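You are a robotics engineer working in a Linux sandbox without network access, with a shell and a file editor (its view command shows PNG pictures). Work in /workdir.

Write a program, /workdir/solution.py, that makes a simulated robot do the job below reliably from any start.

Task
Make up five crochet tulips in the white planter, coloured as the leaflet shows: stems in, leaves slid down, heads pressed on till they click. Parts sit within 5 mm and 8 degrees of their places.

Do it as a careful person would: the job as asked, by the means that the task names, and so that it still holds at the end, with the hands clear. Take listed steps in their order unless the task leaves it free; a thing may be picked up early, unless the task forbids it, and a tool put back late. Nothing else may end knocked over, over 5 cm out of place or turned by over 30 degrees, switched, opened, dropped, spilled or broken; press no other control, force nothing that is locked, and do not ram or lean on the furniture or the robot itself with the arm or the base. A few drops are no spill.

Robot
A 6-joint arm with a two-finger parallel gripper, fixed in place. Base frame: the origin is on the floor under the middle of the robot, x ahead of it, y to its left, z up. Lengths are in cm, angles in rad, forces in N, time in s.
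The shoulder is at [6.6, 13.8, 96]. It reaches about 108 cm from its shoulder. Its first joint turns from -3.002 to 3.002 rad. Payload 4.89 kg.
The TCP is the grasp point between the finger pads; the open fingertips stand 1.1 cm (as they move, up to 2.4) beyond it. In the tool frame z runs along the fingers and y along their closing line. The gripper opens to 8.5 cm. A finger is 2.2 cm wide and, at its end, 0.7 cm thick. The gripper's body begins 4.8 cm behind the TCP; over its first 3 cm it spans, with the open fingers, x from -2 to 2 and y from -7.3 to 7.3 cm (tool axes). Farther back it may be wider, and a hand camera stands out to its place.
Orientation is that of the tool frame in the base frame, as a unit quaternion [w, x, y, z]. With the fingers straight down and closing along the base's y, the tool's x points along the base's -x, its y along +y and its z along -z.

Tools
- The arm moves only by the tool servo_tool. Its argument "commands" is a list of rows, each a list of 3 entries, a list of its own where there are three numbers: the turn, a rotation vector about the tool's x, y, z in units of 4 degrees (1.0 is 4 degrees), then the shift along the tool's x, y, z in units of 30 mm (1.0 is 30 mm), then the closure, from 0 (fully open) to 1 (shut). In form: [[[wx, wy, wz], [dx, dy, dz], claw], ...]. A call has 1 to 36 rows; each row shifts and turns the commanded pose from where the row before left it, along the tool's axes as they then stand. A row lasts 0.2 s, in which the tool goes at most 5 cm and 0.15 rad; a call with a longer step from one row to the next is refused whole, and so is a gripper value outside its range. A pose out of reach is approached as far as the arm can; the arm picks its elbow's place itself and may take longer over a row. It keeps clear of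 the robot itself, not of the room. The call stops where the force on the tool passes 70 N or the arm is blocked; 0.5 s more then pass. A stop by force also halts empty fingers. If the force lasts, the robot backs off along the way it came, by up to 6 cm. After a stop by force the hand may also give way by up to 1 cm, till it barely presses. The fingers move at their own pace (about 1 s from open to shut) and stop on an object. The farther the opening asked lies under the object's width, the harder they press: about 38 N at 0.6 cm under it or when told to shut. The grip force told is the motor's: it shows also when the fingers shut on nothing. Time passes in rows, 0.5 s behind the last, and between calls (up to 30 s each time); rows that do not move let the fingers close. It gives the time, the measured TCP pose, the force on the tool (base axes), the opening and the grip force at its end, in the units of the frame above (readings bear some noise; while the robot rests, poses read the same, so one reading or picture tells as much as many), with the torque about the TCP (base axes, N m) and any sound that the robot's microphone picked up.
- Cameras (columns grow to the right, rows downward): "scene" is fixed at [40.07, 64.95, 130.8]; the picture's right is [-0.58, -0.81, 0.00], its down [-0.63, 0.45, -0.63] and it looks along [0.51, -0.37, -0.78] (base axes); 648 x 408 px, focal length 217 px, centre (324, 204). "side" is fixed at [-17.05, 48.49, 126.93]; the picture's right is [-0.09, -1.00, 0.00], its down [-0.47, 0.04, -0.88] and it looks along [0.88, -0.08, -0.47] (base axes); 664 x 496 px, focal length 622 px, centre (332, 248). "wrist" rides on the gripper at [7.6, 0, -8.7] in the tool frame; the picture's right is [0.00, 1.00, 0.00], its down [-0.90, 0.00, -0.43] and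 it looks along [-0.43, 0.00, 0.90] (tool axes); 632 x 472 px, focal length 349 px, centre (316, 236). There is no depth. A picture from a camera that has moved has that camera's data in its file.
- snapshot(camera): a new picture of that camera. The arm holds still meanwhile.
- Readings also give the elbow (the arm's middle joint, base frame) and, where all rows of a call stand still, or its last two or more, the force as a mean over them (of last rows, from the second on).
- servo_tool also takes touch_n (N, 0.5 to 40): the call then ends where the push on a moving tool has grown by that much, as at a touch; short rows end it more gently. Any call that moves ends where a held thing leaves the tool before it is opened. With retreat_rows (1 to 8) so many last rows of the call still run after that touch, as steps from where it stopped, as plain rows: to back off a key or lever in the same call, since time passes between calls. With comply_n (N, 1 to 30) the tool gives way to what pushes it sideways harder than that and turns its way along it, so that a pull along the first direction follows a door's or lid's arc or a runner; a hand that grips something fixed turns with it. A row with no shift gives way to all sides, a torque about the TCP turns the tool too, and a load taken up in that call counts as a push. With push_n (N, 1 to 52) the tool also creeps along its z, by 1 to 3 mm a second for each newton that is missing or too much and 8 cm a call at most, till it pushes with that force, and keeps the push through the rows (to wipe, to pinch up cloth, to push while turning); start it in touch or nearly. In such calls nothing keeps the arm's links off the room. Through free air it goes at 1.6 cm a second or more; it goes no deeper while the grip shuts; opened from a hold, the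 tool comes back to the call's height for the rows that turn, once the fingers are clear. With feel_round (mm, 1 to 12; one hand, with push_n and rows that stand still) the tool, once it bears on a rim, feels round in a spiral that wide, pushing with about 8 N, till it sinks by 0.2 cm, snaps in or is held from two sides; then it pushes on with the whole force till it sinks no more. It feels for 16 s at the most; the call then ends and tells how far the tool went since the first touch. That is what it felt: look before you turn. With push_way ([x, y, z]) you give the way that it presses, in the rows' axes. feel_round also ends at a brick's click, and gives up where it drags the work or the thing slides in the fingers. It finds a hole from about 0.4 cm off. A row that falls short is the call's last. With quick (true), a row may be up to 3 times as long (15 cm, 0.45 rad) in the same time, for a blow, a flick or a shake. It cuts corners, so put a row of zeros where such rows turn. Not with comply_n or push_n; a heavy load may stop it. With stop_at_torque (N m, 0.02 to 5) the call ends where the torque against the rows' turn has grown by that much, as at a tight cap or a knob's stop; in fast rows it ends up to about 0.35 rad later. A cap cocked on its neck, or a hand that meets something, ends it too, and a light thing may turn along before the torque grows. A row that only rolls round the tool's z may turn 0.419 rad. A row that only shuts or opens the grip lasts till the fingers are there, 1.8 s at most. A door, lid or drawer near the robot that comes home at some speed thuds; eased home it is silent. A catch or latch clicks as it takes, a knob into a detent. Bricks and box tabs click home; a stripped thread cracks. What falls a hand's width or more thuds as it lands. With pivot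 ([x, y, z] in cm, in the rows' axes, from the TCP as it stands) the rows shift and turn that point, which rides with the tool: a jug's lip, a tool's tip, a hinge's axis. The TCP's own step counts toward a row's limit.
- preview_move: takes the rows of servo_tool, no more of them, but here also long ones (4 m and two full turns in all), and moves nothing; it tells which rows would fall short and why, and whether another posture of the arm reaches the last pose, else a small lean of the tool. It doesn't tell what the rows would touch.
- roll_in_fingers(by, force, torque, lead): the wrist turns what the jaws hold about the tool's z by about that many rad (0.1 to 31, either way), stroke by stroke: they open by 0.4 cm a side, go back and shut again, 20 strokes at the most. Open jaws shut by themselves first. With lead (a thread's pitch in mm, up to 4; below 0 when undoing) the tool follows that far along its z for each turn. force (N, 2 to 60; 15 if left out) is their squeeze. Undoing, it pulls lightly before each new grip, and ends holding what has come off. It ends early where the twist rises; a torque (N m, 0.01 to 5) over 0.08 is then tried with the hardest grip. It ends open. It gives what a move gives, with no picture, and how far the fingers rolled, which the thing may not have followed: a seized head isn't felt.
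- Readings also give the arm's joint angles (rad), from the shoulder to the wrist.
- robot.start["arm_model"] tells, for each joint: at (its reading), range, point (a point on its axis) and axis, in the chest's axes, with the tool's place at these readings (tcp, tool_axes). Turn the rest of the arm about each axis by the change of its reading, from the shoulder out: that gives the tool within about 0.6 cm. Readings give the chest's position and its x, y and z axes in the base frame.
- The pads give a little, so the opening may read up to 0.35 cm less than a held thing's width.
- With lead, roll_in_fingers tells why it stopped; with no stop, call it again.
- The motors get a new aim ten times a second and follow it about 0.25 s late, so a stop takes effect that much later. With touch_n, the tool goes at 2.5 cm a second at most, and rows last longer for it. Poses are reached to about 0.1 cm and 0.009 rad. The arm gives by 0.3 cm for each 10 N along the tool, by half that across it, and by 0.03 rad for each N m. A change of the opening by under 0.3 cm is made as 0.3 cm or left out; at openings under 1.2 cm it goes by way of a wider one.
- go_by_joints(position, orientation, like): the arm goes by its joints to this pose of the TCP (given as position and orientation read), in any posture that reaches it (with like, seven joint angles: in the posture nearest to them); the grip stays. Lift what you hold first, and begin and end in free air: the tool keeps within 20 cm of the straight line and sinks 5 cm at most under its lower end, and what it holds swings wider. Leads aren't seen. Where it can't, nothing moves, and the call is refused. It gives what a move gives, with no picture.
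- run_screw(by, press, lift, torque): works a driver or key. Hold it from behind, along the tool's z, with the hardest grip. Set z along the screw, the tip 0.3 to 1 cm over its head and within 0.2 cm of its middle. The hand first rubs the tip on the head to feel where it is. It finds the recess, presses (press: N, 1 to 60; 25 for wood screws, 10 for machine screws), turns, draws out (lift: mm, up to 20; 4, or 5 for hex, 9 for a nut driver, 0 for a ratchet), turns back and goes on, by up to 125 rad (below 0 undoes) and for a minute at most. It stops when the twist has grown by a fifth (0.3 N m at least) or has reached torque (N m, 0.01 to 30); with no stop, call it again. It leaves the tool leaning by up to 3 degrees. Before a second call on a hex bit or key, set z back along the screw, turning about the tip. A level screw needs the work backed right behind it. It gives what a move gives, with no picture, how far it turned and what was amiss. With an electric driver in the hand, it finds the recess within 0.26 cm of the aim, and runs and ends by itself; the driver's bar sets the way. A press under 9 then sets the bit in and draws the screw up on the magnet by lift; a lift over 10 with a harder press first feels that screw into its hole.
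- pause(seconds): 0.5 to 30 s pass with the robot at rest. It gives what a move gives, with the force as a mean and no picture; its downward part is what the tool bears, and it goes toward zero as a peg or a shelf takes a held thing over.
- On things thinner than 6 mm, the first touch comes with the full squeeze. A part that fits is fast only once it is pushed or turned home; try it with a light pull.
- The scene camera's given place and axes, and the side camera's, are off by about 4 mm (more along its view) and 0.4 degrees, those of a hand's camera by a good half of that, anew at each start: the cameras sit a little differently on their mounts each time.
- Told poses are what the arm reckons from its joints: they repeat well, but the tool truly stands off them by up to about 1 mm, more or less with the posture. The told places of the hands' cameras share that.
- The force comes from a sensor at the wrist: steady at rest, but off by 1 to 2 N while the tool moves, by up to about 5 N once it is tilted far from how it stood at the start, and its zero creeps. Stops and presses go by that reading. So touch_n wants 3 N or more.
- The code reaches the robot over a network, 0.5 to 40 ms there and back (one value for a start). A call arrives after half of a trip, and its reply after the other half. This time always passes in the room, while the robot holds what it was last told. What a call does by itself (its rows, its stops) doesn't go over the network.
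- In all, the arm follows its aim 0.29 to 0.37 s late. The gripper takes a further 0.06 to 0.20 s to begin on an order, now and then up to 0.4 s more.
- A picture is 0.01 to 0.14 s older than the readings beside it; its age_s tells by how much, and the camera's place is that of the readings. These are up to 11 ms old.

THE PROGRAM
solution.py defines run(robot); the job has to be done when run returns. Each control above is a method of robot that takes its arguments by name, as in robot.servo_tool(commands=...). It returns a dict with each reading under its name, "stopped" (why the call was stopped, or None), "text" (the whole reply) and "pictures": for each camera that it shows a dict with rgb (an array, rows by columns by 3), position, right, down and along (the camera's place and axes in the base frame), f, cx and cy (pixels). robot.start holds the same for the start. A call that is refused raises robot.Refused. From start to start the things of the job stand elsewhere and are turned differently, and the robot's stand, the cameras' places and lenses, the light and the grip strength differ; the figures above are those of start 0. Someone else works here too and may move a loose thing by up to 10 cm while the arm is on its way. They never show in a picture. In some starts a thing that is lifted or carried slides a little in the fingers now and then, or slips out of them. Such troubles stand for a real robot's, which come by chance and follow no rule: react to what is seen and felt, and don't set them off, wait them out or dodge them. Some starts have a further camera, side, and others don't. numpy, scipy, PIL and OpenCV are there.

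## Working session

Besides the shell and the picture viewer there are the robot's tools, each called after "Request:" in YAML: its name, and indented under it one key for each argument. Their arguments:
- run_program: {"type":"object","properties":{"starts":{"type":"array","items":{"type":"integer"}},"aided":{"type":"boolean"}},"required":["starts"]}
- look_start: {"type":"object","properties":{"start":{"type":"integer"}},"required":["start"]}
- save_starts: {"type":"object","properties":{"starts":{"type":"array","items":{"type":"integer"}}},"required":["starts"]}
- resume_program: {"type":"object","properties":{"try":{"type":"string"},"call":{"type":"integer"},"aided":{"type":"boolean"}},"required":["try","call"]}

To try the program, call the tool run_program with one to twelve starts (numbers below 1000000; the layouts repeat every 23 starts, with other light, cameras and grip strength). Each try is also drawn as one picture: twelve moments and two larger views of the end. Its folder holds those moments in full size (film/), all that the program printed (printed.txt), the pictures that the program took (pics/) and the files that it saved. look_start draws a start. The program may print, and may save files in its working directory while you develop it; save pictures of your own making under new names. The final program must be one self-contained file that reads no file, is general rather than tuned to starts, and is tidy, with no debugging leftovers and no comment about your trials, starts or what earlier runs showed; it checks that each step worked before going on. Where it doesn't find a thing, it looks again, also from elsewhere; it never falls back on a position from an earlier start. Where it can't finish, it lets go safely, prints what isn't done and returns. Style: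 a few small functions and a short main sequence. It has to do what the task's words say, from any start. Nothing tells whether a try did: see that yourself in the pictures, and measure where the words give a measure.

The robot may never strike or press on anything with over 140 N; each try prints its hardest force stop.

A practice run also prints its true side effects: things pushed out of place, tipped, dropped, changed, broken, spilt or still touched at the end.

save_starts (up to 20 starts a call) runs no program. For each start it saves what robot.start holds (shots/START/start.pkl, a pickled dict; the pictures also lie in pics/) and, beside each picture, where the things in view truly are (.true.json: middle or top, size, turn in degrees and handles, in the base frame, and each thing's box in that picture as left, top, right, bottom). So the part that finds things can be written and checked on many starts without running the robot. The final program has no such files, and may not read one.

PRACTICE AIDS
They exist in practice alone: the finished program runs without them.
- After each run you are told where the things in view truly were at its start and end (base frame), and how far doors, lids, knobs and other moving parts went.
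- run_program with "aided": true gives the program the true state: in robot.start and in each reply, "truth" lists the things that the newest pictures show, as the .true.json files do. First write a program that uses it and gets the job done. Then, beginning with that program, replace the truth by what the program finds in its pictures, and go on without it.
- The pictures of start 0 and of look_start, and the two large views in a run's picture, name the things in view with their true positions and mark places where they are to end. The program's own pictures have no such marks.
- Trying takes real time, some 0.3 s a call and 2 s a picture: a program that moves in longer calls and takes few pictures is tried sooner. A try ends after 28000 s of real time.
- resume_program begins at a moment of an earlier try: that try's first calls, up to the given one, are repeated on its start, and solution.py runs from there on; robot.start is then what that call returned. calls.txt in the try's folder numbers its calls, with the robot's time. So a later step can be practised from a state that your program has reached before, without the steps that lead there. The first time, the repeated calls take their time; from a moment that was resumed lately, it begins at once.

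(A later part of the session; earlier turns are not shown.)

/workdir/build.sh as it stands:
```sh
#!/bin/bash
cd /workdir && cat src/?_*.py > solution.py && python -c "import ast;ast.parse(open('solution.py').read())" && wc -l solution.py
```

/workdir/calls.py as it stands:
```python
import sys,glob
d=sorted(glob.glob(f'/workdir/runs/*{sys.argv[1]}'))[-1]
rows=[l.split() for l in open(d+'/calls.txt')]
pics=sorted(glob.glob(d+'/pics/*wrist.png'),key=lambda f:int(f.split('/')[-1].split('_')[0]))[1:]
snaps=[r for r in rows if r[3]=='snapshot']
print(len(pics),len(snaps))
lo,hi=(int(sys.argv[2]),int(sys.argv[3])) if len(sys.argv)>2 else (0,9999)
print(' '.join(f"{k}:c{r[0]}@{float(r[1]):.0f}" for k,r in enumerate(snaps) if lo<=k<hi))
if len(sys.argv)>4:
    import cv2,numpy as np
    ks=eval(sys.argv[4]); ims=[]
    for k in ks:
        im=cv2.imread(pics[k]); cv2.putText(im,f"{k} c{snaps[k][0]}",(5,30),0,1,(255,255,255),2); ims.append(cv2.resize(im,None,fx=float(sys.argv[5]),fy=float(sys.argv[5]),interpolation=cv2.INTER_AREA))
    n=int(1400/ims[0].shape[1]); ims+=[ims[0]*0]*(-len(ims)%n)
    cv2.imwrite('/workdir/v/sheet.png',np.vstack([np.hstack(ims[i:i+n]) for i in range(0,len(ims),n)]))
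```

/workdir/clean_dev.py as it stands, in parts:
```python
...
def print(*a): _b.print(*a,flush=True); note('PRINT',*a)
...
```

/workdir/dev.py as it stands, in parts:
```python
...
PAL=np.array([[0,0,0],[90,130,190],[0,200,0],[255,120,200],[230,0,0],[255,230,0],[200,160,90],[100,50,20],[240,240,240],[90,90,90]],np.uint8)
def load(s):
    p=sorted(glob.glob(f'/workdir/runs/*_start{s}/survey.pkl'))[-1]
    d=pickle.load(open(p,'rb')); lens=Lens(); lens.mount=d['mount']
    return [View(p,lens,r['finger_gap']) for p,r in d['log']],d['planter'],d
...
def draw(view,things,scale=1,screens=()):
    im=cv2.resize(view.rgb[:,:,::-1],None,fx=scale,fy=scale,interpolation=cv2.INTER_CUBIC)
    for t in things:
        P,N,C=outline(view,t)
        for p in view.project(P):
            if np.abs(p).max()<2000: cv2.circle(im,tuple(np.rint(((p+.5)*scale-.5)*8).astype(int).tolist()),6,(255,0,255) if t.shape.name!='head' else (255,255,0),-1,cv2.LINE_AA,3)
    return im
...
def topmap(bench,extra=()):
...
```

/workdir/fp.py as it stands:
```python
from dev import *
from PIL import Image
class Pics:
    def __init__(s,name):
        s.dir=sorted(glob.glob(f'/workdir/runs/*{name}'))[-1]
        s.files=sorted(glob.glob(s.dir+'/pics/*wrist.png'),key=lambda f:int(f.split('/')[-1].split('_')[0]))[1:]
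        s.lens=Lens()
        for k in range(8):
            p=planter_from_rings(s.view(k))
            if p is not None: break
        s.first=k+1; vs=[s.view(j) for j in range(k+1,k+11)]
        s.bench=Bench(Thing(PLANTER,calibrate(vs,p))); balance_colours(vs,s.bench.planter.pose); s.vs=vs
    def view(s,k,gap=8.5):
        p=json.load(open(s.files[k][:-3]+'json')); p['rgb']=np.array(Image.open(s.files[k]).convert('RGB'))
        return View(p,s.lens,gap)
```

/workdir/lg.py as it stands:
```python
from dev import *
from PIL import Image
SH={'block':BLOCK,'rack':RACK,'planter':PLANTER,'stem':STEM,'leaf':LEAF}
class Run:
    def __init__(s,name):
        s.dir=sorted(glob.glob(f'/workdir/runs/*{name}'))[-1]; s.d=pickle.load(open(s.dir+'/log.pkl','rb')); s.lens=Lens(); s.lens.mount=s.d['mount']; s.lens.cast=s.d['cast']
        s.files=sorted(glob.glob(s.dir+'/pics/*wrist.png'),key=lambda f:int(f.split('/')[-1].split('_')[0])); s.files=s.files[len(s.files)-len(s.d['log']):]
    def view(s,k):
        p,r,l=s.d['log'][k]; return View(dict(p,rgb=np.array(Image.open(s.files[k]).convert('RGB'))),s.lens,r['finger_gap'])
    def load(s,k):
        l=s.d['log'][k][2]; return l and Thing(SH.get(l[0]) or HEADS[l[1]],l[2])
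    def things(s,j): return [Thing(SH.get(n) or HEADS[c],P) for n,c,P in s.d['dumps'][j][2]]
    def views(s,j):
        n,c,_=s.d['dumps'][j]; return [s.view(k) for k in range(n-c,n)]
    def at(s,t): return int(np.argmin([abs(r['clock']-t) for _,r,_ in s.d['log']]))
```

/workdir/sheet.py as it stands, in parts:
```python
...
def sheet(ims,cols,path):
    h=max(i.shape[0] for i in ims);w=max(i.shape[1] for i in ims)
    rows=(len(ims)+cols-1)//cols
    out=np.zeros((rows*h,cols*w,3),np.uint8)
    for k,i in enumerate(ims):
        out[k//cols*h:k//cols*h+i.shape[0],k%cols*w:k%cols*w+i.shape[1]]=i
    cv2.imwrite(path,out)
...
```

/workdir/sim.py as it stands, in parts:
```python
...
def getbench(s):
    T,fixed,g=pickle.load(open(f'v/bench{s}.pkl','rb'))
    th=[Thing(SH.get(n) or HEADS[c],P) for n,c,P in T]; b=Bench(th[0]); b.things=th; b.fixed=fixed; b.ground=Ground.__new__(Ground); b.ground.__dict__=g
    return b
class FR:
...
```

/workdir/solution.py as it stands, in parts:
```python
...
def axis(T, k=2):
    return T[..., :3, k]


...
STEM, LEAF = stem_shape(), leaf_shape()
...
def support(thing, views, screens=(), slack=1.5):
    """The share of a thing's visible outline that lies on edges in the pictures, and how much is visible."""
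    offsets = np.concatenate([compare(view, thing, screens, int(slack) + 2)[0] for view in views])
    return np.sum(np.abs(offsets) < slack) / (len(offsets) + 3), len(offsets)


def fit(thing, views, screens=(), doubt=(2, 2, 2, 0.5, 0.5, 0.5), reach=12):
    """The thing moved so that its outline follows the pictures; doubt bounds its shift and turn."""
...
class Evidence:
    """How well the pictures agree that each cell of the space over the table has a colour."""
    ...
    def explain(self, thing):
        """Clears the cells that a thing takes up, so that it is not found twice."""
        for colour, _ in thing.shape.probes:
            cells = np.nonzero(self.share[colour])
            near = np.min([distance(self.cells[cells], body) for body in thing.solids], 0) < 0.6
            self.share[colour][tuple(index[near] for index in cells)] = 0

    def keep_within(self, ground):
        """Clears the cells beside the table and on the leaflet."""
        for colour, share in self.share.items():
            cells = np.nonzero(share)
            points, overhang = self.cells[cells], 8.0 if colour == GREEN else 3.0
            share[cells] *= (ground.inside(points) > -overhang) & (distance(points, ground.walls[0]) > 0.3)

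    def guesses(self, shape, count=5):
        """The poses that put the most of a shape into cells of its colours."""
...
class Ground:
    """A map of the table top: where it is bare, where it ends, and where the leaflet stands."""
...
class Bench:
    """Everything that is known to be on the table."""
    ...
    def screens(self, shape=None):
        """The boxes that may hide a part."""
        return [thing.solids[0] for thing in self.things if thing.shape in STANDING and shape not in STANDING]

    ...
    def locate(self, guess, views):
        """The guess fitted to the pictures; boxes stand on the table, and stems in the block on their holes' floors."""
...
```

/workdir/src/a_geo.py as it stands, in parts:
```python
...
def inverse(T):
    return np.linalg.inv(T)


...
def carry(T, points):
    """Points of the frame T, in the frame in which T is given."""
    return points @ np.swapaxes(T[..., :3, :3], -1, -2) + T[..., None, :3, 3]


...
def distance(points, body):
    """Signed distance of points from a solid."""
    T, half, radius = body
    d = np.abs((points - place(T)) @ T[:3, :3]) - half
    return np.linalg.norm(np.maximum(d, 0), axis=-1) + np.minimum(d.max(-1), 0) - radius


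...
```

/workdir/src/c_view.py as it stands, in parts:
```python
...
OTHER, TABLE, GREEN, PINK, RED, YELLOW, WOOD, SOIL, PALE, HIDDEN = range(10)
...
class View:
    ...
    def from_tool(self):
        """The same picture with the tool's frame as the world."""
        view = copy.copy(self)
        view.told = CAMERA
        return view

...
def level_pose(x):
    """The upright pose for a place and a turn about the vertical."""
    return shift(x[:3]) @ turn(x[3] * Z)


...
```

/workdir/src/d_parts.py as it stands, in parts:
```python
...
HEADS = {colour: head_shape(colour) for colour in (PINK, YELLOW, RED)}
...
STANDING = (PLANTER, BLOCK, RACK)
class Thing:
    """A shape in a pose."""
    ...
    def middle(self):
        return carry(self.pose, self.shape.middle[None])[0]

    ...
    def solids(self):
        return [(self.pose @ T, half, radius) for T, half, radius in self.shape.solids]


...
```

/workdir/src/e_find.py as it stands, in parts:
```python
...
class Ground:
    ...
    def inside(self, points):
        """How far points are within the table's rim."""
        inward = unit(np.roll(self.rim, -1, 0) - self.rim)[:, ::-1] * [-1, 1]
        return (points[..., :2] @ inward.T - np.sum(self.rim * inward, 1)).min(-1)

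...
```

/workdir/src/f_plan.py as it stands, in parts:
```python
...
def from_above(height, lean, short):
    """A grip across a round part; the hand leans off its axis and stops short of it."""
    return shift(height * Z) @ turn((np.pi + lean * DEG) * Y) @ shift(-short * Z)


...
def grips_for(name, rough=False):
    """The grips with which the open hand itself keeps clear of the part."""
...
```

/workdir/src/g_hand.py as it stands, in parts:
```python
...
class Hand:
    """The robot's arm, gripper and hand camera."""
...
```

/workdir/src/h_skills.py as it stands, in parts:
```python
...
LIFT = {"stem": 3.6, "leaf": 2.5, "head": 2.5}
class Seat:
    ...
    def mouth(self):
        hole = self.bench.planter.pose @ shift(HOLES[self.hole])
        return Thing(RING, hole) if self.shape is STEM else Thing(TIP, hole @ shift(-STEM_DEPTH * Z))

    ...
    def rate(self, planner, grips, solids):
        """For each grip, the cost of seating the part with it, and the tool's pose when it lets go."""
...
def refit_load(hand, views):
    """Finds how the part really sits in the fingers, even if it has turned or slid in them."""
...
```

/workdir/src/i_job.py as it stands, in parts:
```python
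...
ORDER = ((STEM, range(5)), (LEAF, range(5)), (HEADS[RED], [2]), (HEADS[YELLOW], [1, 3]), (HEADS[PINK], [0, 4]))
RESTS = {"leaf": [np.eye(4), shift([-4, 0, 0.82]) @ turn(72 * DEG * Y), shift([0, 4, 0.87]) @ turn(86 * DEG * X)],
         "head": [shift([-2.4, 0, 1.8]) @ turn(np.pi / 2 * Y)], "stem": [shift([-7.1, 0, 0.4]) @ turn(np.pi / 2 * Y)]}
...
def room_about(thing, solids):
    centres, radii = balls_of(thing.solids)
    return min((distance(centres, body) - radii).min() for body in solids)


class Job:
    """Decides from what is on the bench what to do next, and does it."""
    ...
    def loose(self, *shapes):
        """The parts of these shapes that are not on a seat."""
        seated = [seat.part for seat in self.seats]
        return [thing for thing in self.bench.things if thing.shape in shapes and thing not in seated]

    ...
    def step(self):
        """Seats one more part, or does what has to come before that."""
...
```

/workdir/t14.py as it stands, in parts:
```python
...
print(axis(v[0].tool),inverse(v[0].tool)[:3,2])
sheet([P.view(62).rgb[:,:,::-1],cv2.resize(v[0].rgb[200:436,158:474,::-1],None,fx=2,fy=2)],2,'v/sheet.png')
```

```bash
cd /workdir && nproc && free -g | head -2 && ls v/bench*.pkl | wc -l && cat drop_hook.py && export OMP_NUM_THREADS=1 OPENBLAS_NUM_THREADS=1 && cat > drops.py <<'E'
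from sim import *
LIE={'leaf':RESTS['leaf'][1:],'head':RESTS['head'],'stem':RESTS['stem']}
def case(n):
    rng=np.random.default_rng(n); s=n%23; name=('stem','leaf','head')[(n//23)%3]
    st=pickle.load(open(f'shots/{s}/start.pkl','rb')); r=FR(st); h=r.h=Hand(r); h.reading=dict(h.reading,text=''); b=getbench(s); h.planner.level=b.level; j=Job(h,b)
    first={'stem':0,'leaf':5,'head':10}[name]; k=first+rng.integers(5)
    order=[]
    for shape,_ in ORDER: order+=sorted([x for x in j.seats if x.shape is shape],key=lambda x:-np.linalg.norm(x.mouth.middle[:2]))
    for seat in order[:k]:
        L=j.loose(seat.shape); b.things.remove(L[rng.integers(len(L))]); b.things.append(seat.goal); seat.clicked=True
    seat=order[k]; L=j.loose(seat.shape); src=L[rng.integers(len(L))]; b.things.remove(src); solids=b.solids()
    for _ in range(3000):
        u=min(rng.random()*2,1); p=src.middle+u*(seat.mouth.middle-src.middle)+rng.normal(size=3)*6; p[2]=b.level
        for t in b.things:
            if t.shape in STANDING and distance(p+.1*Z,t.solids[0])<-0.05 and distance(p+t.solids[0][1][2]*Z,t.solids[0])<-0.6: p[2]=b.level+2*t.solids[0][1][2]; break
        th=Thing(seat.shape,level_pose([*p,rng.random()*6.3])@LIE[name][rng.integers(len(LIE[name]))])
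        if room_about(th,solids)>-0.12 and b.ground.inside(p)>2 and (p[2]==b.level or rng.random()<.3): break
    b.things.append(th); j.spare_moves=0
    for x in j.loose(seat.shape):
        if x is not th: x.late=True
    return h,b,j,th,seat
def describe(b,th):
    L=inverse(b.planter.pose)@th.pose; c=carry(L,np.array([[0,0,{'stem':7.1,'leaf':4,'head':2.4}[th.shape.name]]]))[0]
    return f"{th.shape.name} at {np.round(c,1)} dir {np.degrees(np.arctan2(L[1,2],L[0,2])):.0f} up {L[2,2]:.2f}"
def one(n):
    import sim; OUT=sim.OUT=[]; t=time.time(); h,b,j,th,seat=case(n); d=describe(b,th); ok=True
    try:
        for _ in range(16):
            if all(x.done for x in j.seats if x.shape is seat.shape): break
            j.step()
        else: ok=False; OUT.append('LOOP')
    except Trouble as e: ok=False; OUT.append('!!! '+str(e))
    return n,ok,f"{n} [{time.time()-t:.0f}s] {d}: "+' '.join(OUT)
if __name__=='__main__':
    from multiprocessing import Pool
    ns=eval(sys.argv[1])
    with Pool(int(sys.argv[2])) as p:
        for n,ok,txt in p.imap_unordered(one,ns): print('ok ' if ok else 'BAD',txt,flush=True)
E
timeout 500 python drops.py "range(0,69,8)" 4
```

```text
2
               total        used        free      shared  buff/cache   available
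Mem:               3           0           3           0           0           3
22

_PLAN={'stem':[2],'leaf':[2],'head':[2]}; _SEEN=collections.Counter(); _take=Job.take; _servo=Hand.servo; _ARM=[None]; _RNG=[]
def _take2(self,part,grip,T):
    _take(self,part,grip,T); _SEEN[part.shape.name]+=1
    if not _RNG: _RNG.append(np.random.default_rng(int(abs(part.middle[0])*1000)))
    if _SEEN[part.shape.name] in _PLAN[part.shape.name]: _ARM[0]=_RNG[0].choice([0.0,0.15,0.3,0.5])
def _servo2(self,poses,**o):
    if _ARM[0] is not None and self.load:
        k=int(_ARM[0]*len(poses)); _ARM[0]=None
        if k: _servo(self,poses[:k],**o)
        note('DROP',self.load.shape.name,place(self.pose@self.load.pose))
        self.robot.servo_tool(commands=[[[0,0,0],[0,0,0],1-(self.grip.width+1.0)/8.5]])
        poses=poses[k:]
    return _servo(self,poses,**o)
Job.take=_take2; Hand.servo=_servo2
ok  8 [4s] stem at [-27.8   0.1   3.4] dir 159 up 0.00: s1 s0
BAD 32 [2s] leaf at [1.4 7.8 2.1] dir 42 up 0.31: !!! no grip gets a leaf to its place
ok  16 [6s] stem at [-31.2   8.1   0.4] dir 46 up 0.00: s2 s1 s0(-60|2.5,0.5)
BAD 24 [8s] leaf at [18.1  0.2  1.1] dir 92 up 0.07: l3 l2 l1(55|0.9,1.8)^2 !!! no grip gets a leaf to its place
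ok  48 [1s] head at [-31.2 -14.8   1.8] dir -133 up -0.00: h2
ok  64 [4s] head at [-1.8 -7.3  1.8] dir 77 up 0.00: SHIFT-head(2.04) h1
ok  40 [6s] leaf at [-3.2 -8.8  2.1] dir -14 up 0.31: l2 l1 l0(-20|0.7,1.0)
ok  56 [5s] head at [-29.8  -2.9   1.8] dir 36 up 0.00: h3 SHIFT-head(2.47) h1
ok  0 [13s] stem at [-13.1  -8.    0.4] dir -6 up 0.00: SHIFT-stem(7.36R0.3) s0(-60|2.4,0.4)
```

```bash
cd /workdir && export OMP_NUM_THREADS=1 OPENBLAS_NUM_THREADS=1 && ls v/bench*.pkl | tr '\n' ' '; python - <<'E'
import os,shutil
miss=[s for s in range(23) if not os.path.exists(f'/workdir/v/bench{s}.pkl')]; print(miss)
E
sed -i 's/rng=np.random.default_rng(n); s=n%23;/rng=np.random.default_rng(n); s=n%23; s=s if __import__("os").path.exists(f"v\/bench{s}.pkl") else (n\/\/23)%5+7;/' drops.py
timeout 570 python drops.py "range(138)" 2 > v/drops0.txt; grep -c . v/drops0.txt; grep -E "^BAD|R0\.[36]" v/drops0.txt | cut -c1-170
```

```text
v/bench0.pkl v/bench1.pkl v/bench10.pkl v/bench11.pkl v/bench12.pkl v/bench13.pkl v/bench14.pkl v/bench15.pkl v/bench16.pkl v/bench17.pkl v/bench18.pkl v/bench19.pkl v/bench2.pkl v/bench20.pkl v/bench22.pkl v/bench3.pkl v/bench4.pkl v/bench5.pkl v/bench6.pkl v/bench7.pkl v/bench8.pkl v/bench9.pkl [21]
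138
ok  0 [7s] stem at [-13.1  -8.    0.4] dir -6 up 0.00: SHIFT-stem(7.36R0.3) s0(-60|2.4,0.4)
BAD 10 [2s] stem at [-0.4 -4.6  0.4] dir 1 up 0.00: s1 !!! no grip gets a stem to its place
ok  11 [14s] stem at [12.1  4.3  0.4] dir 164 up -0.00: s4 s3 s2 s1 SHIFT-stem(10.13R0.3) s0(-60|2.4,0.5)
BAD 21 [5s] stem at [ 2.8 -1.   5.9] dir -38 up -0.00: s3 s2 s1 s0(-60|1.5,0.4) !!! there is no clear way
BAD 24 [3s] leaf at [18.1  0.2  1.1] dir 92 up 0.07: l3 l2 l1(55|0.9,1.8)^2 !!! no grip gets a leaf to its place
ok  25 [7s] leaf at [4.7 9.4 1.1] dir -132 up 0.07: l2 l1 SHIFT-leaf(3.74R0.6) l0
BAD 28 [3s] leaf at [  2.7 -10.6   2.1] dir -10 up 0.31: l1 SHIFT-leaf(4.04R) !!! there is no clear way
BAD 30 [4s] leaf at [2.6 1.6 6.6] dir -177 up 0.07: l4 l3 l2 l1(20|0.5,1.0) !!! no grip gets a leaf to its place
BAD 32 [1s] leaf at [1.4 7.8 2.1] dir 42 up 0.31: !!! no grip gets a leaf to its place
ok  33 [5s] leaf at [13.1  9.8  2.1] dir 21 up 0.31: SHIFT-leaf(4.41R0.6) l0
ok  31 [9s] leaf at [-5.3 -9.3  1.1] dir -157 up 0.07: l2 l1 SHIFT-leaf(5.48R0.3) l0
BAD 35 [4s] leaf at [9.8 8.5 2.1] dir 61 up 0.31: l4 l3 l2 l1(0|1.5,1.7)^5 !!! no grip gets a leaf to its place
BAD 47 [1s] head at [ 6.  10.7  1.8] dir 160 up 0.00: !!! no grip gets a head to its place
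ok  50 [4s] head at [ 3.4 -3.   7.3] dir -37 up -0.00: h0(-75|0.8,0.7) SHIFT-head(6.2R0.3) h4
BAD 59 [2s] head at [10.1  6.6  1.8] dir 128 up -0.00: h4(45|1.1,0.7) !!! no grip gets a head to its place
ok  67 [5s] head at [2.9 8.7 1.8] dir 171 up -0.00: h0(75|0.9,0.9) SHIFT-head(4.2R0.6) h4(-30|1.2,0.4)
BAD 77 [7s] stem at [21.   6.9  0.4] dir 7 up 0.00: s4 s3 s2 s1 !!! no grip gets a stem to its place
BAD 81 [7s] stem at [21.2  2.5  0.4] dir -16 up 0.00: s4 s3 s2 s1 !!! no grip gets a stem to its place
BAD 95 [2s] leaf at [-2.2  6.2  2.1] dir 16 up 0.31: l2 l1 !!! no grip gets a leaf to its place
BAD 94 [4s] leaf at [16.1 -4.   1.1] dir 57 up 0.07: l4 l3 l2 l1(-20|0.7,1.0) !!! no grip gets a leaf to its place
BAD 97 [5s] leaf at [12.4 -9.4  2.1] dir 84 up 0.31: l4(30|0.5,1.1) l3 l2(-20|0.7,1.4) l1(0|1.5,1.7)^5 !!! no grip gets a leaf to its place
BAD 100 [2s] leaf at [20.1 -3.6  2.1] dir 131 up 0.31: l1 !!! no grip gets a leaf to its place
BAD 103 [3s] leaf at [ 9.  -2.2  6.6] dir 67 up 0.07: l2 l1(0|0.4,1.5)^2 !!! no grip gets a leaf to its place
BAD 104 [1s] leaf at [19.  -3.5  1.1] dir 110 up 0.07: l1 !!! no grip gets a leaf to its place
ok  110 [5s] leaf at [-4.9 -1.3  6.6] dir 118 up 0.07: l2 l1(20|0.7,1.0) SHIFT-leaf(7.11R0.6) l0
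BAD 112 [4s] leaf at [18.8 -0.9  1.1] dir -7 up 0.07: l4 l3(30|0.5,1.2) l2 l1(-20|1.5,1.8)^5 !!! no grip gets a leaf to its place
ok  113 [6s] leaf at [4.2 2.8 7.6] dir 136 up 0.31: l3 l2 l1 SHIFT-leaf(7.23R0.6) l0
BAD 114 [4s] leaf at [19.6 -2.7  1.1] dir 60 up 0.07: l4 l3 l2 l1(45|1.5,1.7)^2 !!! no grip gets a leaf to its place
ok  121 [4s] head at [13.5 10.3  1.8] dir 2 up 0.00: h1 SHIFT-head(4.71R0.3) h3
BAD 128 [1s] head at [11.   7.4  1.8] dir 45 up 0.00: h4(45|1.1,0.7) !!! no grip gets a head to its place
BAD 132 [1s] head at [-7.5  7.7  1.8] dir 166 up -0.00: h0(60|1.8,0.7) !!! there is no clear way
ok  135 [3s] head at [-1.8  6.6  1.8] dir -26 up 0.00: SHIFT-head(3.44R0.6) h1
```

```bash
cd /workdir && export OMP_NUM_THREADS=1 OPENBLAS_NUM_THREADS=1 && cat > why.py <<'E'
from drops import *
def why(n):
    import sim; OUT=sim.OUT=[]; h,b,j,th,seat=case(n); d=describe(b,th); err=''
    try:
        for _ in range(16):
            if all(x.done for x in j.seats if x.shape is seat.shape): break
            j.step()
    except Trouble as e: err=str(e)[:12]
    if th not in b.things: return f"{n} {d} {err} (moved; load {bool(h.load)})",None
    G=grips_for(th.shape.name,True); lift=LIFT[th.shape.name]
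    seated=[x.part for x in j.seats if x.part]; S=lambda ts:[bd for t in ts for bd in t.solids]
    sets={'none':[],'walls':b.fixed[:2],'clutter':b.fixed,'planter':b.fixed+b.planter.solids,'row':b.fixed+b.planter.solids+S(seated),'wood':b.fixed+S([t for t in b.things if t.shape in STANDING])+S(seated),'all':b.solids([th])}
    out=f"{n} {d} {err} reach {np.linalg.norm((th.middle-h.planner.arm.shoulder)[:2]):.0f} "+' '.join(f"{k}:{np.isfinite(h.planner.rate(G,th,v,lift)[0]).sum()}" for k,v in sets.items())
    im=topmap(b,th.solids); im=im[:,60:290].copy(); cv2.putText(im,str(n),(3,15),0,.5,(255,255,255))
    return out,im
if __name__=='__main__':
    from multiprocessing import Pool
    with Pool(2) as p: R=p.map(why,eval(sys.argv[1]))
    for o,_ in R: print(o)
    sheet([i for _,i in R if i is not None],6,'v/sheet.png')
E
python why.py "[10,21,24,28,30,32,35,47,59,77,81,95,94,97,100,103,104,112,114,128,132,25,33,67,135]"
```

```text
10 stem at [-0.4 -4.6  0.4] dir 1 up 0.00 no grip gets reach 74 none:142 walls:142 clutter:142 planter:0 row:0 wood:0 all:0
21 stem at [ 2.8 -1.   5.9] dir -38 up -0.00 there is no  (moved; load True)
24 leaf at [18.1  0.2  1.1] dir 92 up 0.07 no grip gets reach 100 none:0 walls:0 clutter:0 planter:0 row:0 wood:0 all:0
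28 leaf at [  2.7 -10.6   2.1] dir -10 up 0.31 there is no  (moved; load True)
30 leaf at [2.6 1.6 6.6] dir -177 up 0.07 no grip gets reach 86 none:70 walls:69 clutter:69 planter:15 row:0 wood:0 all:0
32 leaf at [1.4 7.8 2.1] dir 42 up 0.31 no grip gets reach 88 none:16 walls:16 clutter:16 planter:0 row:0 wood:0 all:0
35 leaf at [9.8 8.5 2.1] dir 61 up 0.31 no grip gets reach 94 none:24 walls:24 clutter:24 planter:0 row:0 wood:0 all:0
47 head at [ 6.  10.7  1.8] dir 160 up 0.00 no grip gets reach 100 none:53 walls:46 clutter:46 planter:33 row:0 wood:0 all:0
59 head at [10.1  6.6  1.8] dir 128 up -0.00 no grip gets reach 101 none:45 walls:45 clutter:45 planter:0 row:0 wood:0 all:0
77 stem at [21.   6.9  0.4] dir 7 up 0.00 no grip gets reach 105 none:14 walls:0 clutter:0 planter:0 row:0 wood:0 all:0
81 stem at [21.2  2.5  0.4] dir -16 up 0.00 no grip gets reach 104 none:8 walls:8 clutter:8 planter:0 row:0 wood:0 all:0
95 leaf at [-2.2  6.2  2.1] dir 16 up 0.31 no grip gets reach 83 none:36 walls:36 clutter:36 planter:0 row:0 wood:0 all:0
94 leaf at [16.1 -4.   1.1] dir 57 up 0.07 no grip gets reach 93 none:4 walls:4 clutter:4 planter:0 row:0 wood:0 all:0
97 leaf at [12.4 -9.4  2.1] dir 84 up 0.31 no grip gets reach 101 none:4 walls:4 clutter:4 planter:0 row:0 wood:0 all:0
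100 leaf at [20.1 -3.6  2.1] dir 131 up 0.31 no grip gets reach 98 none:13 walls:13 clutter:13 planter:3 row:0 wood:0 all:0
103 leaf at [ 9.  -2.2  6.6] dir 67 up 0.07 no grip gets reach 77 none:36 walls:34 clutter:34 planter:10 row:0 wood:0 all:0
104 leaf at [19.  -3.5  1.1] dir 110 up 0.07 no grip gets reach 98 none:0 walls:0 clutter:0 planter:0 row:0 wood:0 all:0
112 leaf at [18.8 -0.9  1.1] dir -7 up 0.07 no grip gets reach 99 none:0 walls:0 clutter:0 planter:0 row:0 wood:0 all:0
114 leaf at [19.6 -2.7  1.1] dir 60 up 0.07 no grip gets reach 98 none:0 walls:0 clutter:0 planter:0 row:0 wood:0 all:0
128 head at [11.   7.4  1.8] dir 45 up 0.00 no grip gets reach 102 none:8 walls:8 clutter:8 planter:0 row:0 wood:0 all:0
132 head at [-7.5  7.7  1.8] dir 166 up -0.00 there is no  (moved; load True)
25 leaf at [4.7 9.4 1.1] dir -132 up 0.07  (moved; load False)
33 leaf at [13.1  9.8  2.1] dir 21 up 0.31  (moved; load False)
67 head at [2.9 8.7 1.8] dir 171 up -0.00  (moved; load False)
135 head at [-1.8  6.6  1.8] dir -26 up 0.00  (moved; load False)
```

View /workdir/v/sheet.png

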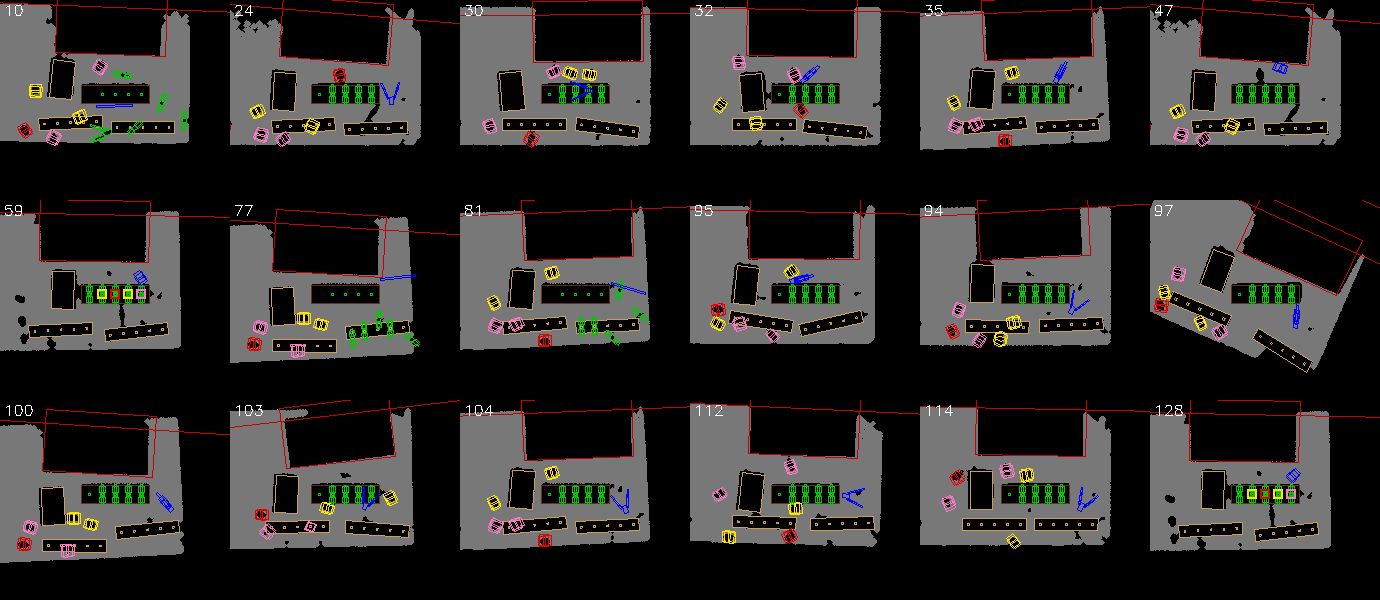

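```bash
cd /workdir && python calls.py 026_start307 0 0 >/dev/null; python - <<'E'
import glob
d='/workdir/runs/026_start307'
rows=[l.split() for l in open(d+'/calls.txt')]
idx=[i for i,r in enumerate(rows) if r[3]=='snapshot']
print(len(idx)); print(' '.join(f"{k}:c{rows[i][0]}(+{i-idx[k-1]-1})" for k,i in enumerate(idx) if k and i-idx[k-1]>8))
E
```

```text
249
14:c47(+9) 18:c69(+9) 22:c91(+9) 37:c142(+9) 77:c249(+8) 82:c325(+57) 84:c386(+57) 86:c448(+58) 98:c486(+13) 102:c508(+9) 106:c546(+24) 110:c568(+9) 114:c590(+9) 118:c612(+9) 122:c635(+9) 126:c656(+8) 139:c699(+8) 144:c725(+8) 148:c746(+9) 152:c817(+57) 154:c877(+57) 156:c939(+59) 168:c1022(+57) 170:c1082(+57) 172:c1144(+59) 184:c1227(+57) 186:c1287(+57) 188:c1349(+59) 204:c1450(+57) 206:c1510(+57) 208:c1572(+59) 220:c1656(+57) 222:c1716(+57) 224:c1778(+59) 236:c1861(+57) 238:c1921(+57) 240:c1983(+59)
```

```bash
cd /workdir && python calls.py 026_start307 78 87 "[35,36,37,48,49,50,61,62,78,79,80,81,82,83,84,85,86,97,98,149,150,151,152,153,154,155,156,199,200,201,202,203,204,205,206,240]" 0.36
```

```text
249 249
78:c255@553 79:c257@554 80:c264@571 81:c267@574 82:c325@647 83:c328@650 84:c386@722 85:c389@725 86:c448@805
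```

View /workdir/v/sheet.png

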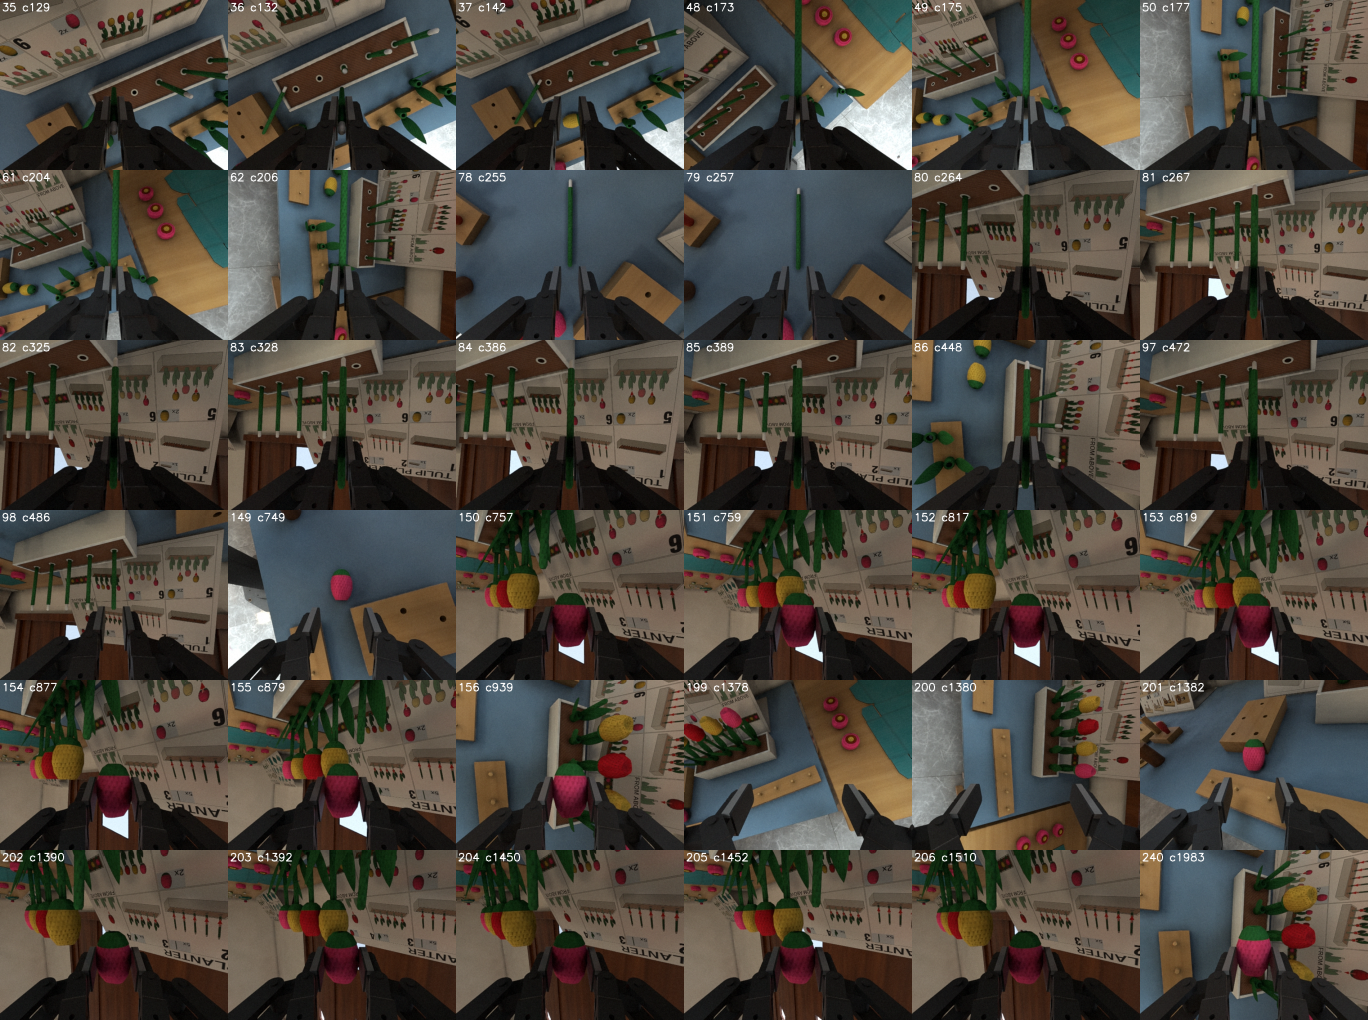

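```bash
cd /workdir && export OMP_NUM_THREADS=1 OPENBLAS_NUM_THREADS=1 && ./build.sh && cat >> solution.py <<'E'
def run(robot):
    h=Hand(robot); r=robot.snapshot(camera="wrist"); h.reading=robot.pause(seconds=0.5)
    for t in r["truth"]:
        if "yellow" in t["name"]: print(t, carry(inverse(h.pose),np.array([t["centre"]])))
    print(h.pose,h.reading["finger_gap"])
E
cat > t15.py <<'E'
from lg import *
R=Run('030_start310')
good=[t for t in R.things(10) if t.shape is LEAF and t.middle[2]<77][0]
for j in (0,1,2,4):
    vs=R.views(j); th=R.things(j); b=Bench(th[0]); b.things=th
    sc=b.screens(); f=fit(good,vs,sc); print(j,len(vs),'support',support(f,vs,sc),[ (round(support(f,[v],sc)[0],2),support(f,[v],sc)[1]) for v in vs])
    ev=Evidence(vs,b.planter); g=Ground(vs,b.planter); ev.keep_within(g)
    for t in th: ev.explain(t)
    for q in ev.guesses(LEAF):
        f=b.locate(q,vs); print('   ',q.middle,axis(q.pose),'->',f.middle,axis(f.pose),np.round(support(f,vs,sc),2))
print(good.middle,axis(good.pose))
vs=R.views(0); sheet([cv2.resize(draw(v,[good]),None,fx=.55,fy=.55,interpolation=cv2.INTER_AREA) for v in vs[:12]],4,'v/sheet.png')
E
python t15.py
```

```text
1770 solution.py
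0 10 support (np.float64(0.740909090909091), 437) [(np.float64(0.85), 56), (np.float64(0.71), 62), (np.float64(0.67), 46), (np.float64(0.0), 0), (np.float64(0.0), 1), (np.float64(0.7), 60), (np.float64(0.5), 55), (np.float64(0.68), 56), (np.float64(0.72), 51), (np.float64(0.85), 50)]
    [ 52.62 -59.4   77.34] [-0.46 -0.87 -0.16] -> [ 52.62 -59.4   77.34] [-0.46 -0.87 -0.16] [0. 0.]
    [ 53.5  -55.81  77.74] [-0.58 -0.81  0.06] -> [ 53.94 -55.32  79.87] [-0.61 -0.66 -0.44] [  0.09 197.  ]
    [ 53.05 -57.81  75.74] [-0.39 -0.9   0.19] -> [ 52.9  -57.57  78.48] [-0.81 -0.52  0.26] [  0.23 119.  ]
    [ 53.31 -64.21  77.74] [-0.58 -0.81  0.06] -> [ 53.39 -66.1   76.01] [-0.31 -0.87  0.38] [  0.13 133.  ]
    [ 53.08 -56.61  77.34] [-0.45  0.89 -0.02] -> [ 52.92 -57.06  78.02] [-0.89  0.4   0.19] [  0.1 185. ]
1 10 support (np.float64(0.7471526195899773), 436) [(np.float64(0.83), 56), (np.float64(0.69), 62), (np.float64(0.69), 46), (np.float64(0.0), 0), (np.float64(0.0), 1), (np.float64(0.68), 60), (np.float64(0.6), 55), (np.float64(0.71), 55), (np.float64(0.69), 51), (np.float64(0.83), 50)]
    [ 53.44 -58.61  77.35] [-0.58 -0.81  0.06] -> [ 52.95 -57.43  77.38] [-0.97 -0.01  0.25] [  0.2 156. ]
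    [ 53.31 -64.61  77.75] [-0.58 -0.81  0.06] -> [ 53.62 -65.97  77.57] [-0.39 -0.9   0.19] [  0.18 170.  ]
    [ 53.   -60.6   76.55] [-0.58 -0.81  0.06] -> [ 53.   -60.6   76.55] [-0.58 -0.81  0.06] [ 0. 12.]
    [ 53.33 -63.81  75.35] [-0.47 -0.79  0.4 ] -> [ 55.43 -61.92  72.42] [-0.19 -0.08  0.98] [  0.06 123.  ]
    [ 53.09 -56.6   77.35] [-0.45  0.89 -0.02] -> [ 51.62 -56.22  76.83] [-0.41  0.22  0.89] [  0.2 198. ]
2 10 support (np.float64(0.7887029288702929), 475) [(np.float64(0.8), 80), (np.float64(0.73), 64), (np.float64(0.8), 46), (np.float64(0.78), 37), (np.float64(0.0), 0), (np.float64(0.73), 56), (np.float64(0.58), 30), (np.float64(0.75), 58), (np.float64(0.7), 51), (np.float64(0.82), 53)]
    [ 53.13 -54.6   77.35] [-0.74 -0.67 -0.08] -> [ 53.33 -54.62  78.96] [-0.77 -0.64 -0.07] [  0.12 211.  ]
    [ 52.98 -61.39  77.35] [-0.45  0.89 -0.02] -> [ 53.22 -62.18  79.1 ] [-0.6   0.74  0.32] [  0.09 162.  ]
    [ 52.59 -60.99  76.55] [-0.58 -0.81  0.06] -> [ 52.59 -60.99  76.55] [-0.58 -0.81  0.06] [ 0.05 16.  ]
    [ 52.52 -63.78  77.75] [-0.25  0.96 -0.15] -> [ 52.52 -63.78  77.75] [-0.25  0.96 -0.15] [ 0. 10.]
    [ 51.72 -64.17  77.35] [-0.13 -0.96 -0.24] -> [ 51.72 -64.17  77.35] [-0.13 -0.96 -0.24] [0. 8.]
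4 9 support (np.float64(0.7172995780590717), 471) [(np.float64(0.75), 72), (np.float64(0.65), 60), (np.float64(0.57), 37), (np.float64(0.43), 11), (np.float64(0.63), 68), (np.float64(0.63), 67), (np.float64(0.69), 56), (np.float64(0.75), 50), (np.float64(0.83), 50)]
    [ 52.86 -66.6   76.15] [-0.63  0.77  0.12] -> [ 53.59 -67.89  76.3 ] [-0.7   0.67  0.26] [ 0.14 84.  ]
    [ 53.3  -64.61  77.75] [-0.58 -0.81  0.06] -> [ 53.11 -65.53  79.36] [-0.38 -0.56  0.73] [  0.1 315. ]
    [ 53.44 -58.61  77.35] [-0.58 -0.81  0.06] -> [ 52.94 -59.67  79.4 ] [-0.31 -0.79  0.52] [  0.09 430.  ]
    [ 52.5  -64.59  75.75] [-0.39 -0.9   0.19] -> [ 52.5  -64.59  75.75] [-0.39 -0.9   0.19] [0. 0.]
    [ 52.45 -66.99  78.15] [-0.55  0.8  -0.23] -> [ 43.93 -65.29  75.15] [ 0.46  0.76 -0.47] [  0.2 230. ]
[ 43.84 -65.21  74.96] [-0.27 -0.96  0.05]
```

Request:
resume_program:
  try: "026_start303"
  call: 337
  aided: true

```text
start 303: the program ran to its end; ended at 629 s after 2 calls; force stops 0; side effects: tu bud3 is still touched; picture: runs/031_start303/film.png
truly, at the start (base frame, cm): white planter middle [74.0, 39.2, 76.7], turned -42.0 degrees; tulip stem middle [55.0, 55.4, 81.5], turned -139.0 degrees; leaf pair middle [70.9, 28.6, 79.5], turned 19.0 degrees; tulip stem middle [58.4, 51.5, 81.5], turned -139.0 degrees; leaf pair middle [88.5, 27.6, 78.1], turned 59.0 degrees; tulip stem middle [58.9, 58.9, 81.5], turned -139.0 degrees; leaf pair middle [85.3, 12.9, 78.1], turned -135.0 degrees; tulip stem middle [62.3, 54.9, 81.5], turned -139.0 degrees; leaf pair middle [81.2, 15.3, 79.5], turned -139.0 degrees; tulip stem middle [64.5, 60.3, 81.5], turned -139.0 degrees; leaf pair middle [81.1, 4.3, 78.1], turned -85.0 degrees; pink tulip head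 middle [51.2, 37.1, 75.8], turned 139.0 degrees; yellow tulip head middle [75.9, 48.8, 75.8], turned -54.0 degrees; red tulip head middle [39.2, 53.7, 75.8], turned -159.0 degrees; yellow tulip head middle [48.0, 50.4, 77.1], turned -154.0 degrees; pink tulip head middle [52.1, 63.8, 75.8], turned -33.0 degrees
truly, at the end (base frame, cm): white planter middle [74.0, 39.2, 76.7], turned -42.0 degrees; tulip stem middle [70.1, 42.6, 82.7], turned -147.0 degrees; leaf pair middle [66.2, 46.3, 83.3], turned 47.0 degrees; tulip stem middle [66.2, 46.3, 82.7], turned -149.0 degrees; leaf pair middle [77.8, 35.8, 83.3], turned 48.0 degrees; tulip stem middle [77.8, 35.8, 82.7], turned -150.0 degrees; leaf pair middle [70.1, 42.6, 83.3], turned -132.0 degrees; tulip stem middle [74.0, 39.2, 82.7], turned -149.0 degrees; leaf pair middle [74.0, 39.2, 83.3], turned -132.0 degrees; tulip stem middle [81.8, 32.2, 82.7], turned -163.0 degrees; leaf pair middle [81.7, 32.2, 83.3], turned -132.0 degrees; pink tulip head middle [51.2, 37.1, 75.8], turned 139.0 degrees; yellow tulip head middle [77.8, 35.8, 91.1], turned -68.0 degrees; red tulip head middle [74.0, 39.2, 91.1], turned -130.0 degrees; yellow tulip head middle [71.8, 44.4, 94.3], turned 150.0 degrees; pink tulip head middle [52.1, 63.8, 75.8], turned -33.0 degrees
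{'name': 'yellow tulip head', 'centre': [77.8, 35.8, 91.1], 'size': [3.6, 3.6, 4.9], 'yaw': -68.0, 'tilt': 0, 'foot_top_z': [88.6, 93.5]} [[0.01 8.63 8.34]]
{'name': 'yellow tulip head', 'centre': [71.8, 44.4, 94.3], 'size': [3.6, 3.6, 4.9], 'yaw': 150.0, 'tilt': 3, 'foot_top_z': [91.7, 96.9]} [[-0.18 -0.01  1.6 ]]
[[ 0.5   0.01  0.87 70.51]
 [ 0.01 -1.    0.01 44.38]
 [ 0.87  0.   -0.5  95.26]
 [ 0.    0.    0.    1.  ]] 3.56
```

View /workdir/v/sheet.png

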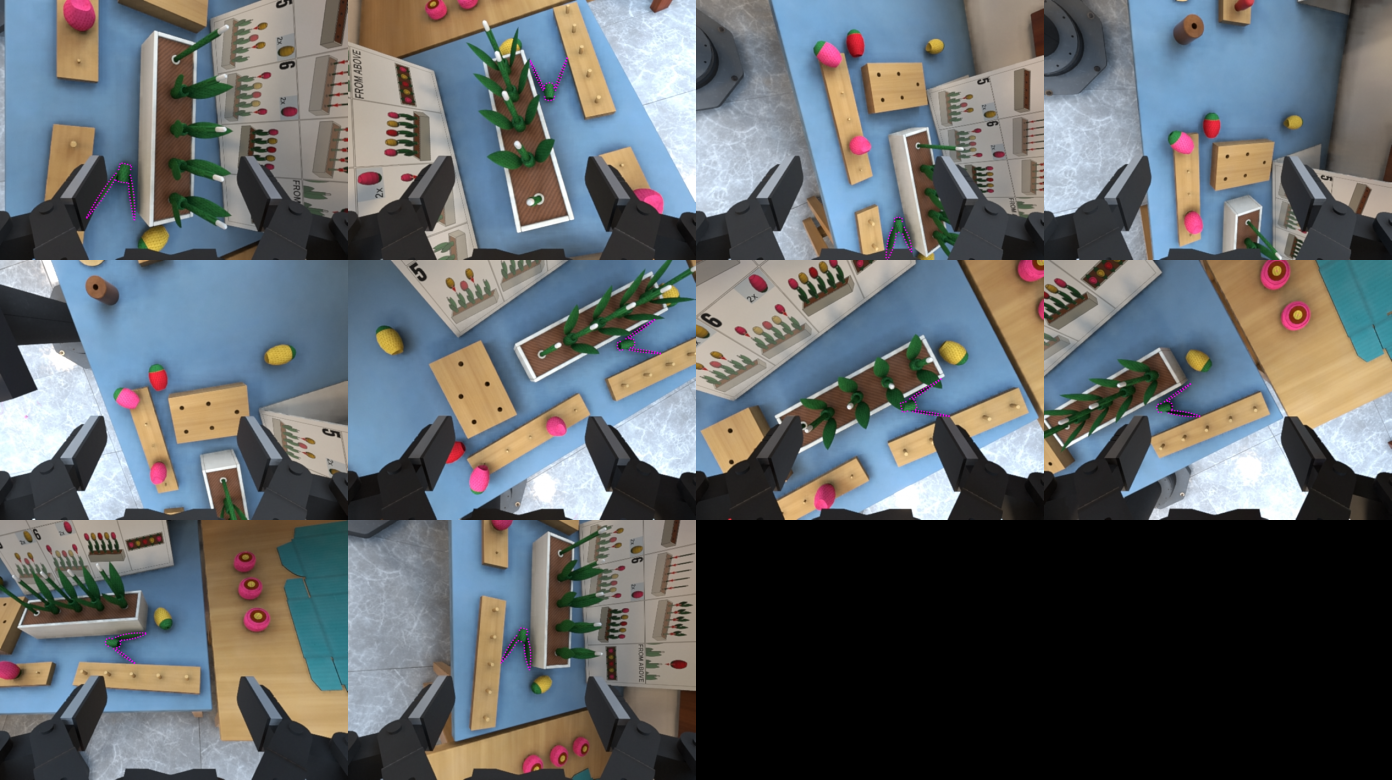

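```bash
cd /workdir && export OMP_NUM_THREADS=1 OPENBLAS_NUM_THREADS=1 && cat > t14.py <<'E'
from fp import *
P=Pics('026_start303')
v=[P.view(k,3.5) for k in (63,64)]
tv=[x.from_tool() for x in v]
load=Thing(HEADS[YELLOW],inverse(from_above(2.55,60,1.5))); print(load.middle,support(load,tv,slack=2.5))
class H: pass
h=H(); h.load=load
ims=[draw(tv[0],[load],2)[400:872,316:948]]
for _ in range(3): refit_load(h,v)
ims.append(draw(tv[0],[h.load],2)[400:872,316:948])
ims.append(cv2.resize(PAL[tv[0].labels][200:436,158:474,::-1],None,fx=2,fy=2,interpolation=0))
ims.append(cv2.resize(np.clip(tv[0].rgb[200:436,158:474,::-1]*2.5,0,255).astype(np.uint8),None,fx=2,fy=2))
sheet(ims,2,'v/sheet.png')
E
python t14.py
```

```text
[-0.13  0.    1.57] (np.float64(0.46153846153846156), 88)
 load [-0.04 -0.   -0.07] [-0.5  -0.36 -1.19] [ 0.6 95. ]
 load [-0.04 -0.01  0.05] [-0.14 -0.22 -1.26] [ 0.6 96. ]
 load [-0.07  0.01  0.07] [ 0.34  0.09 -0.  ] [ 0.6 98. ]
```

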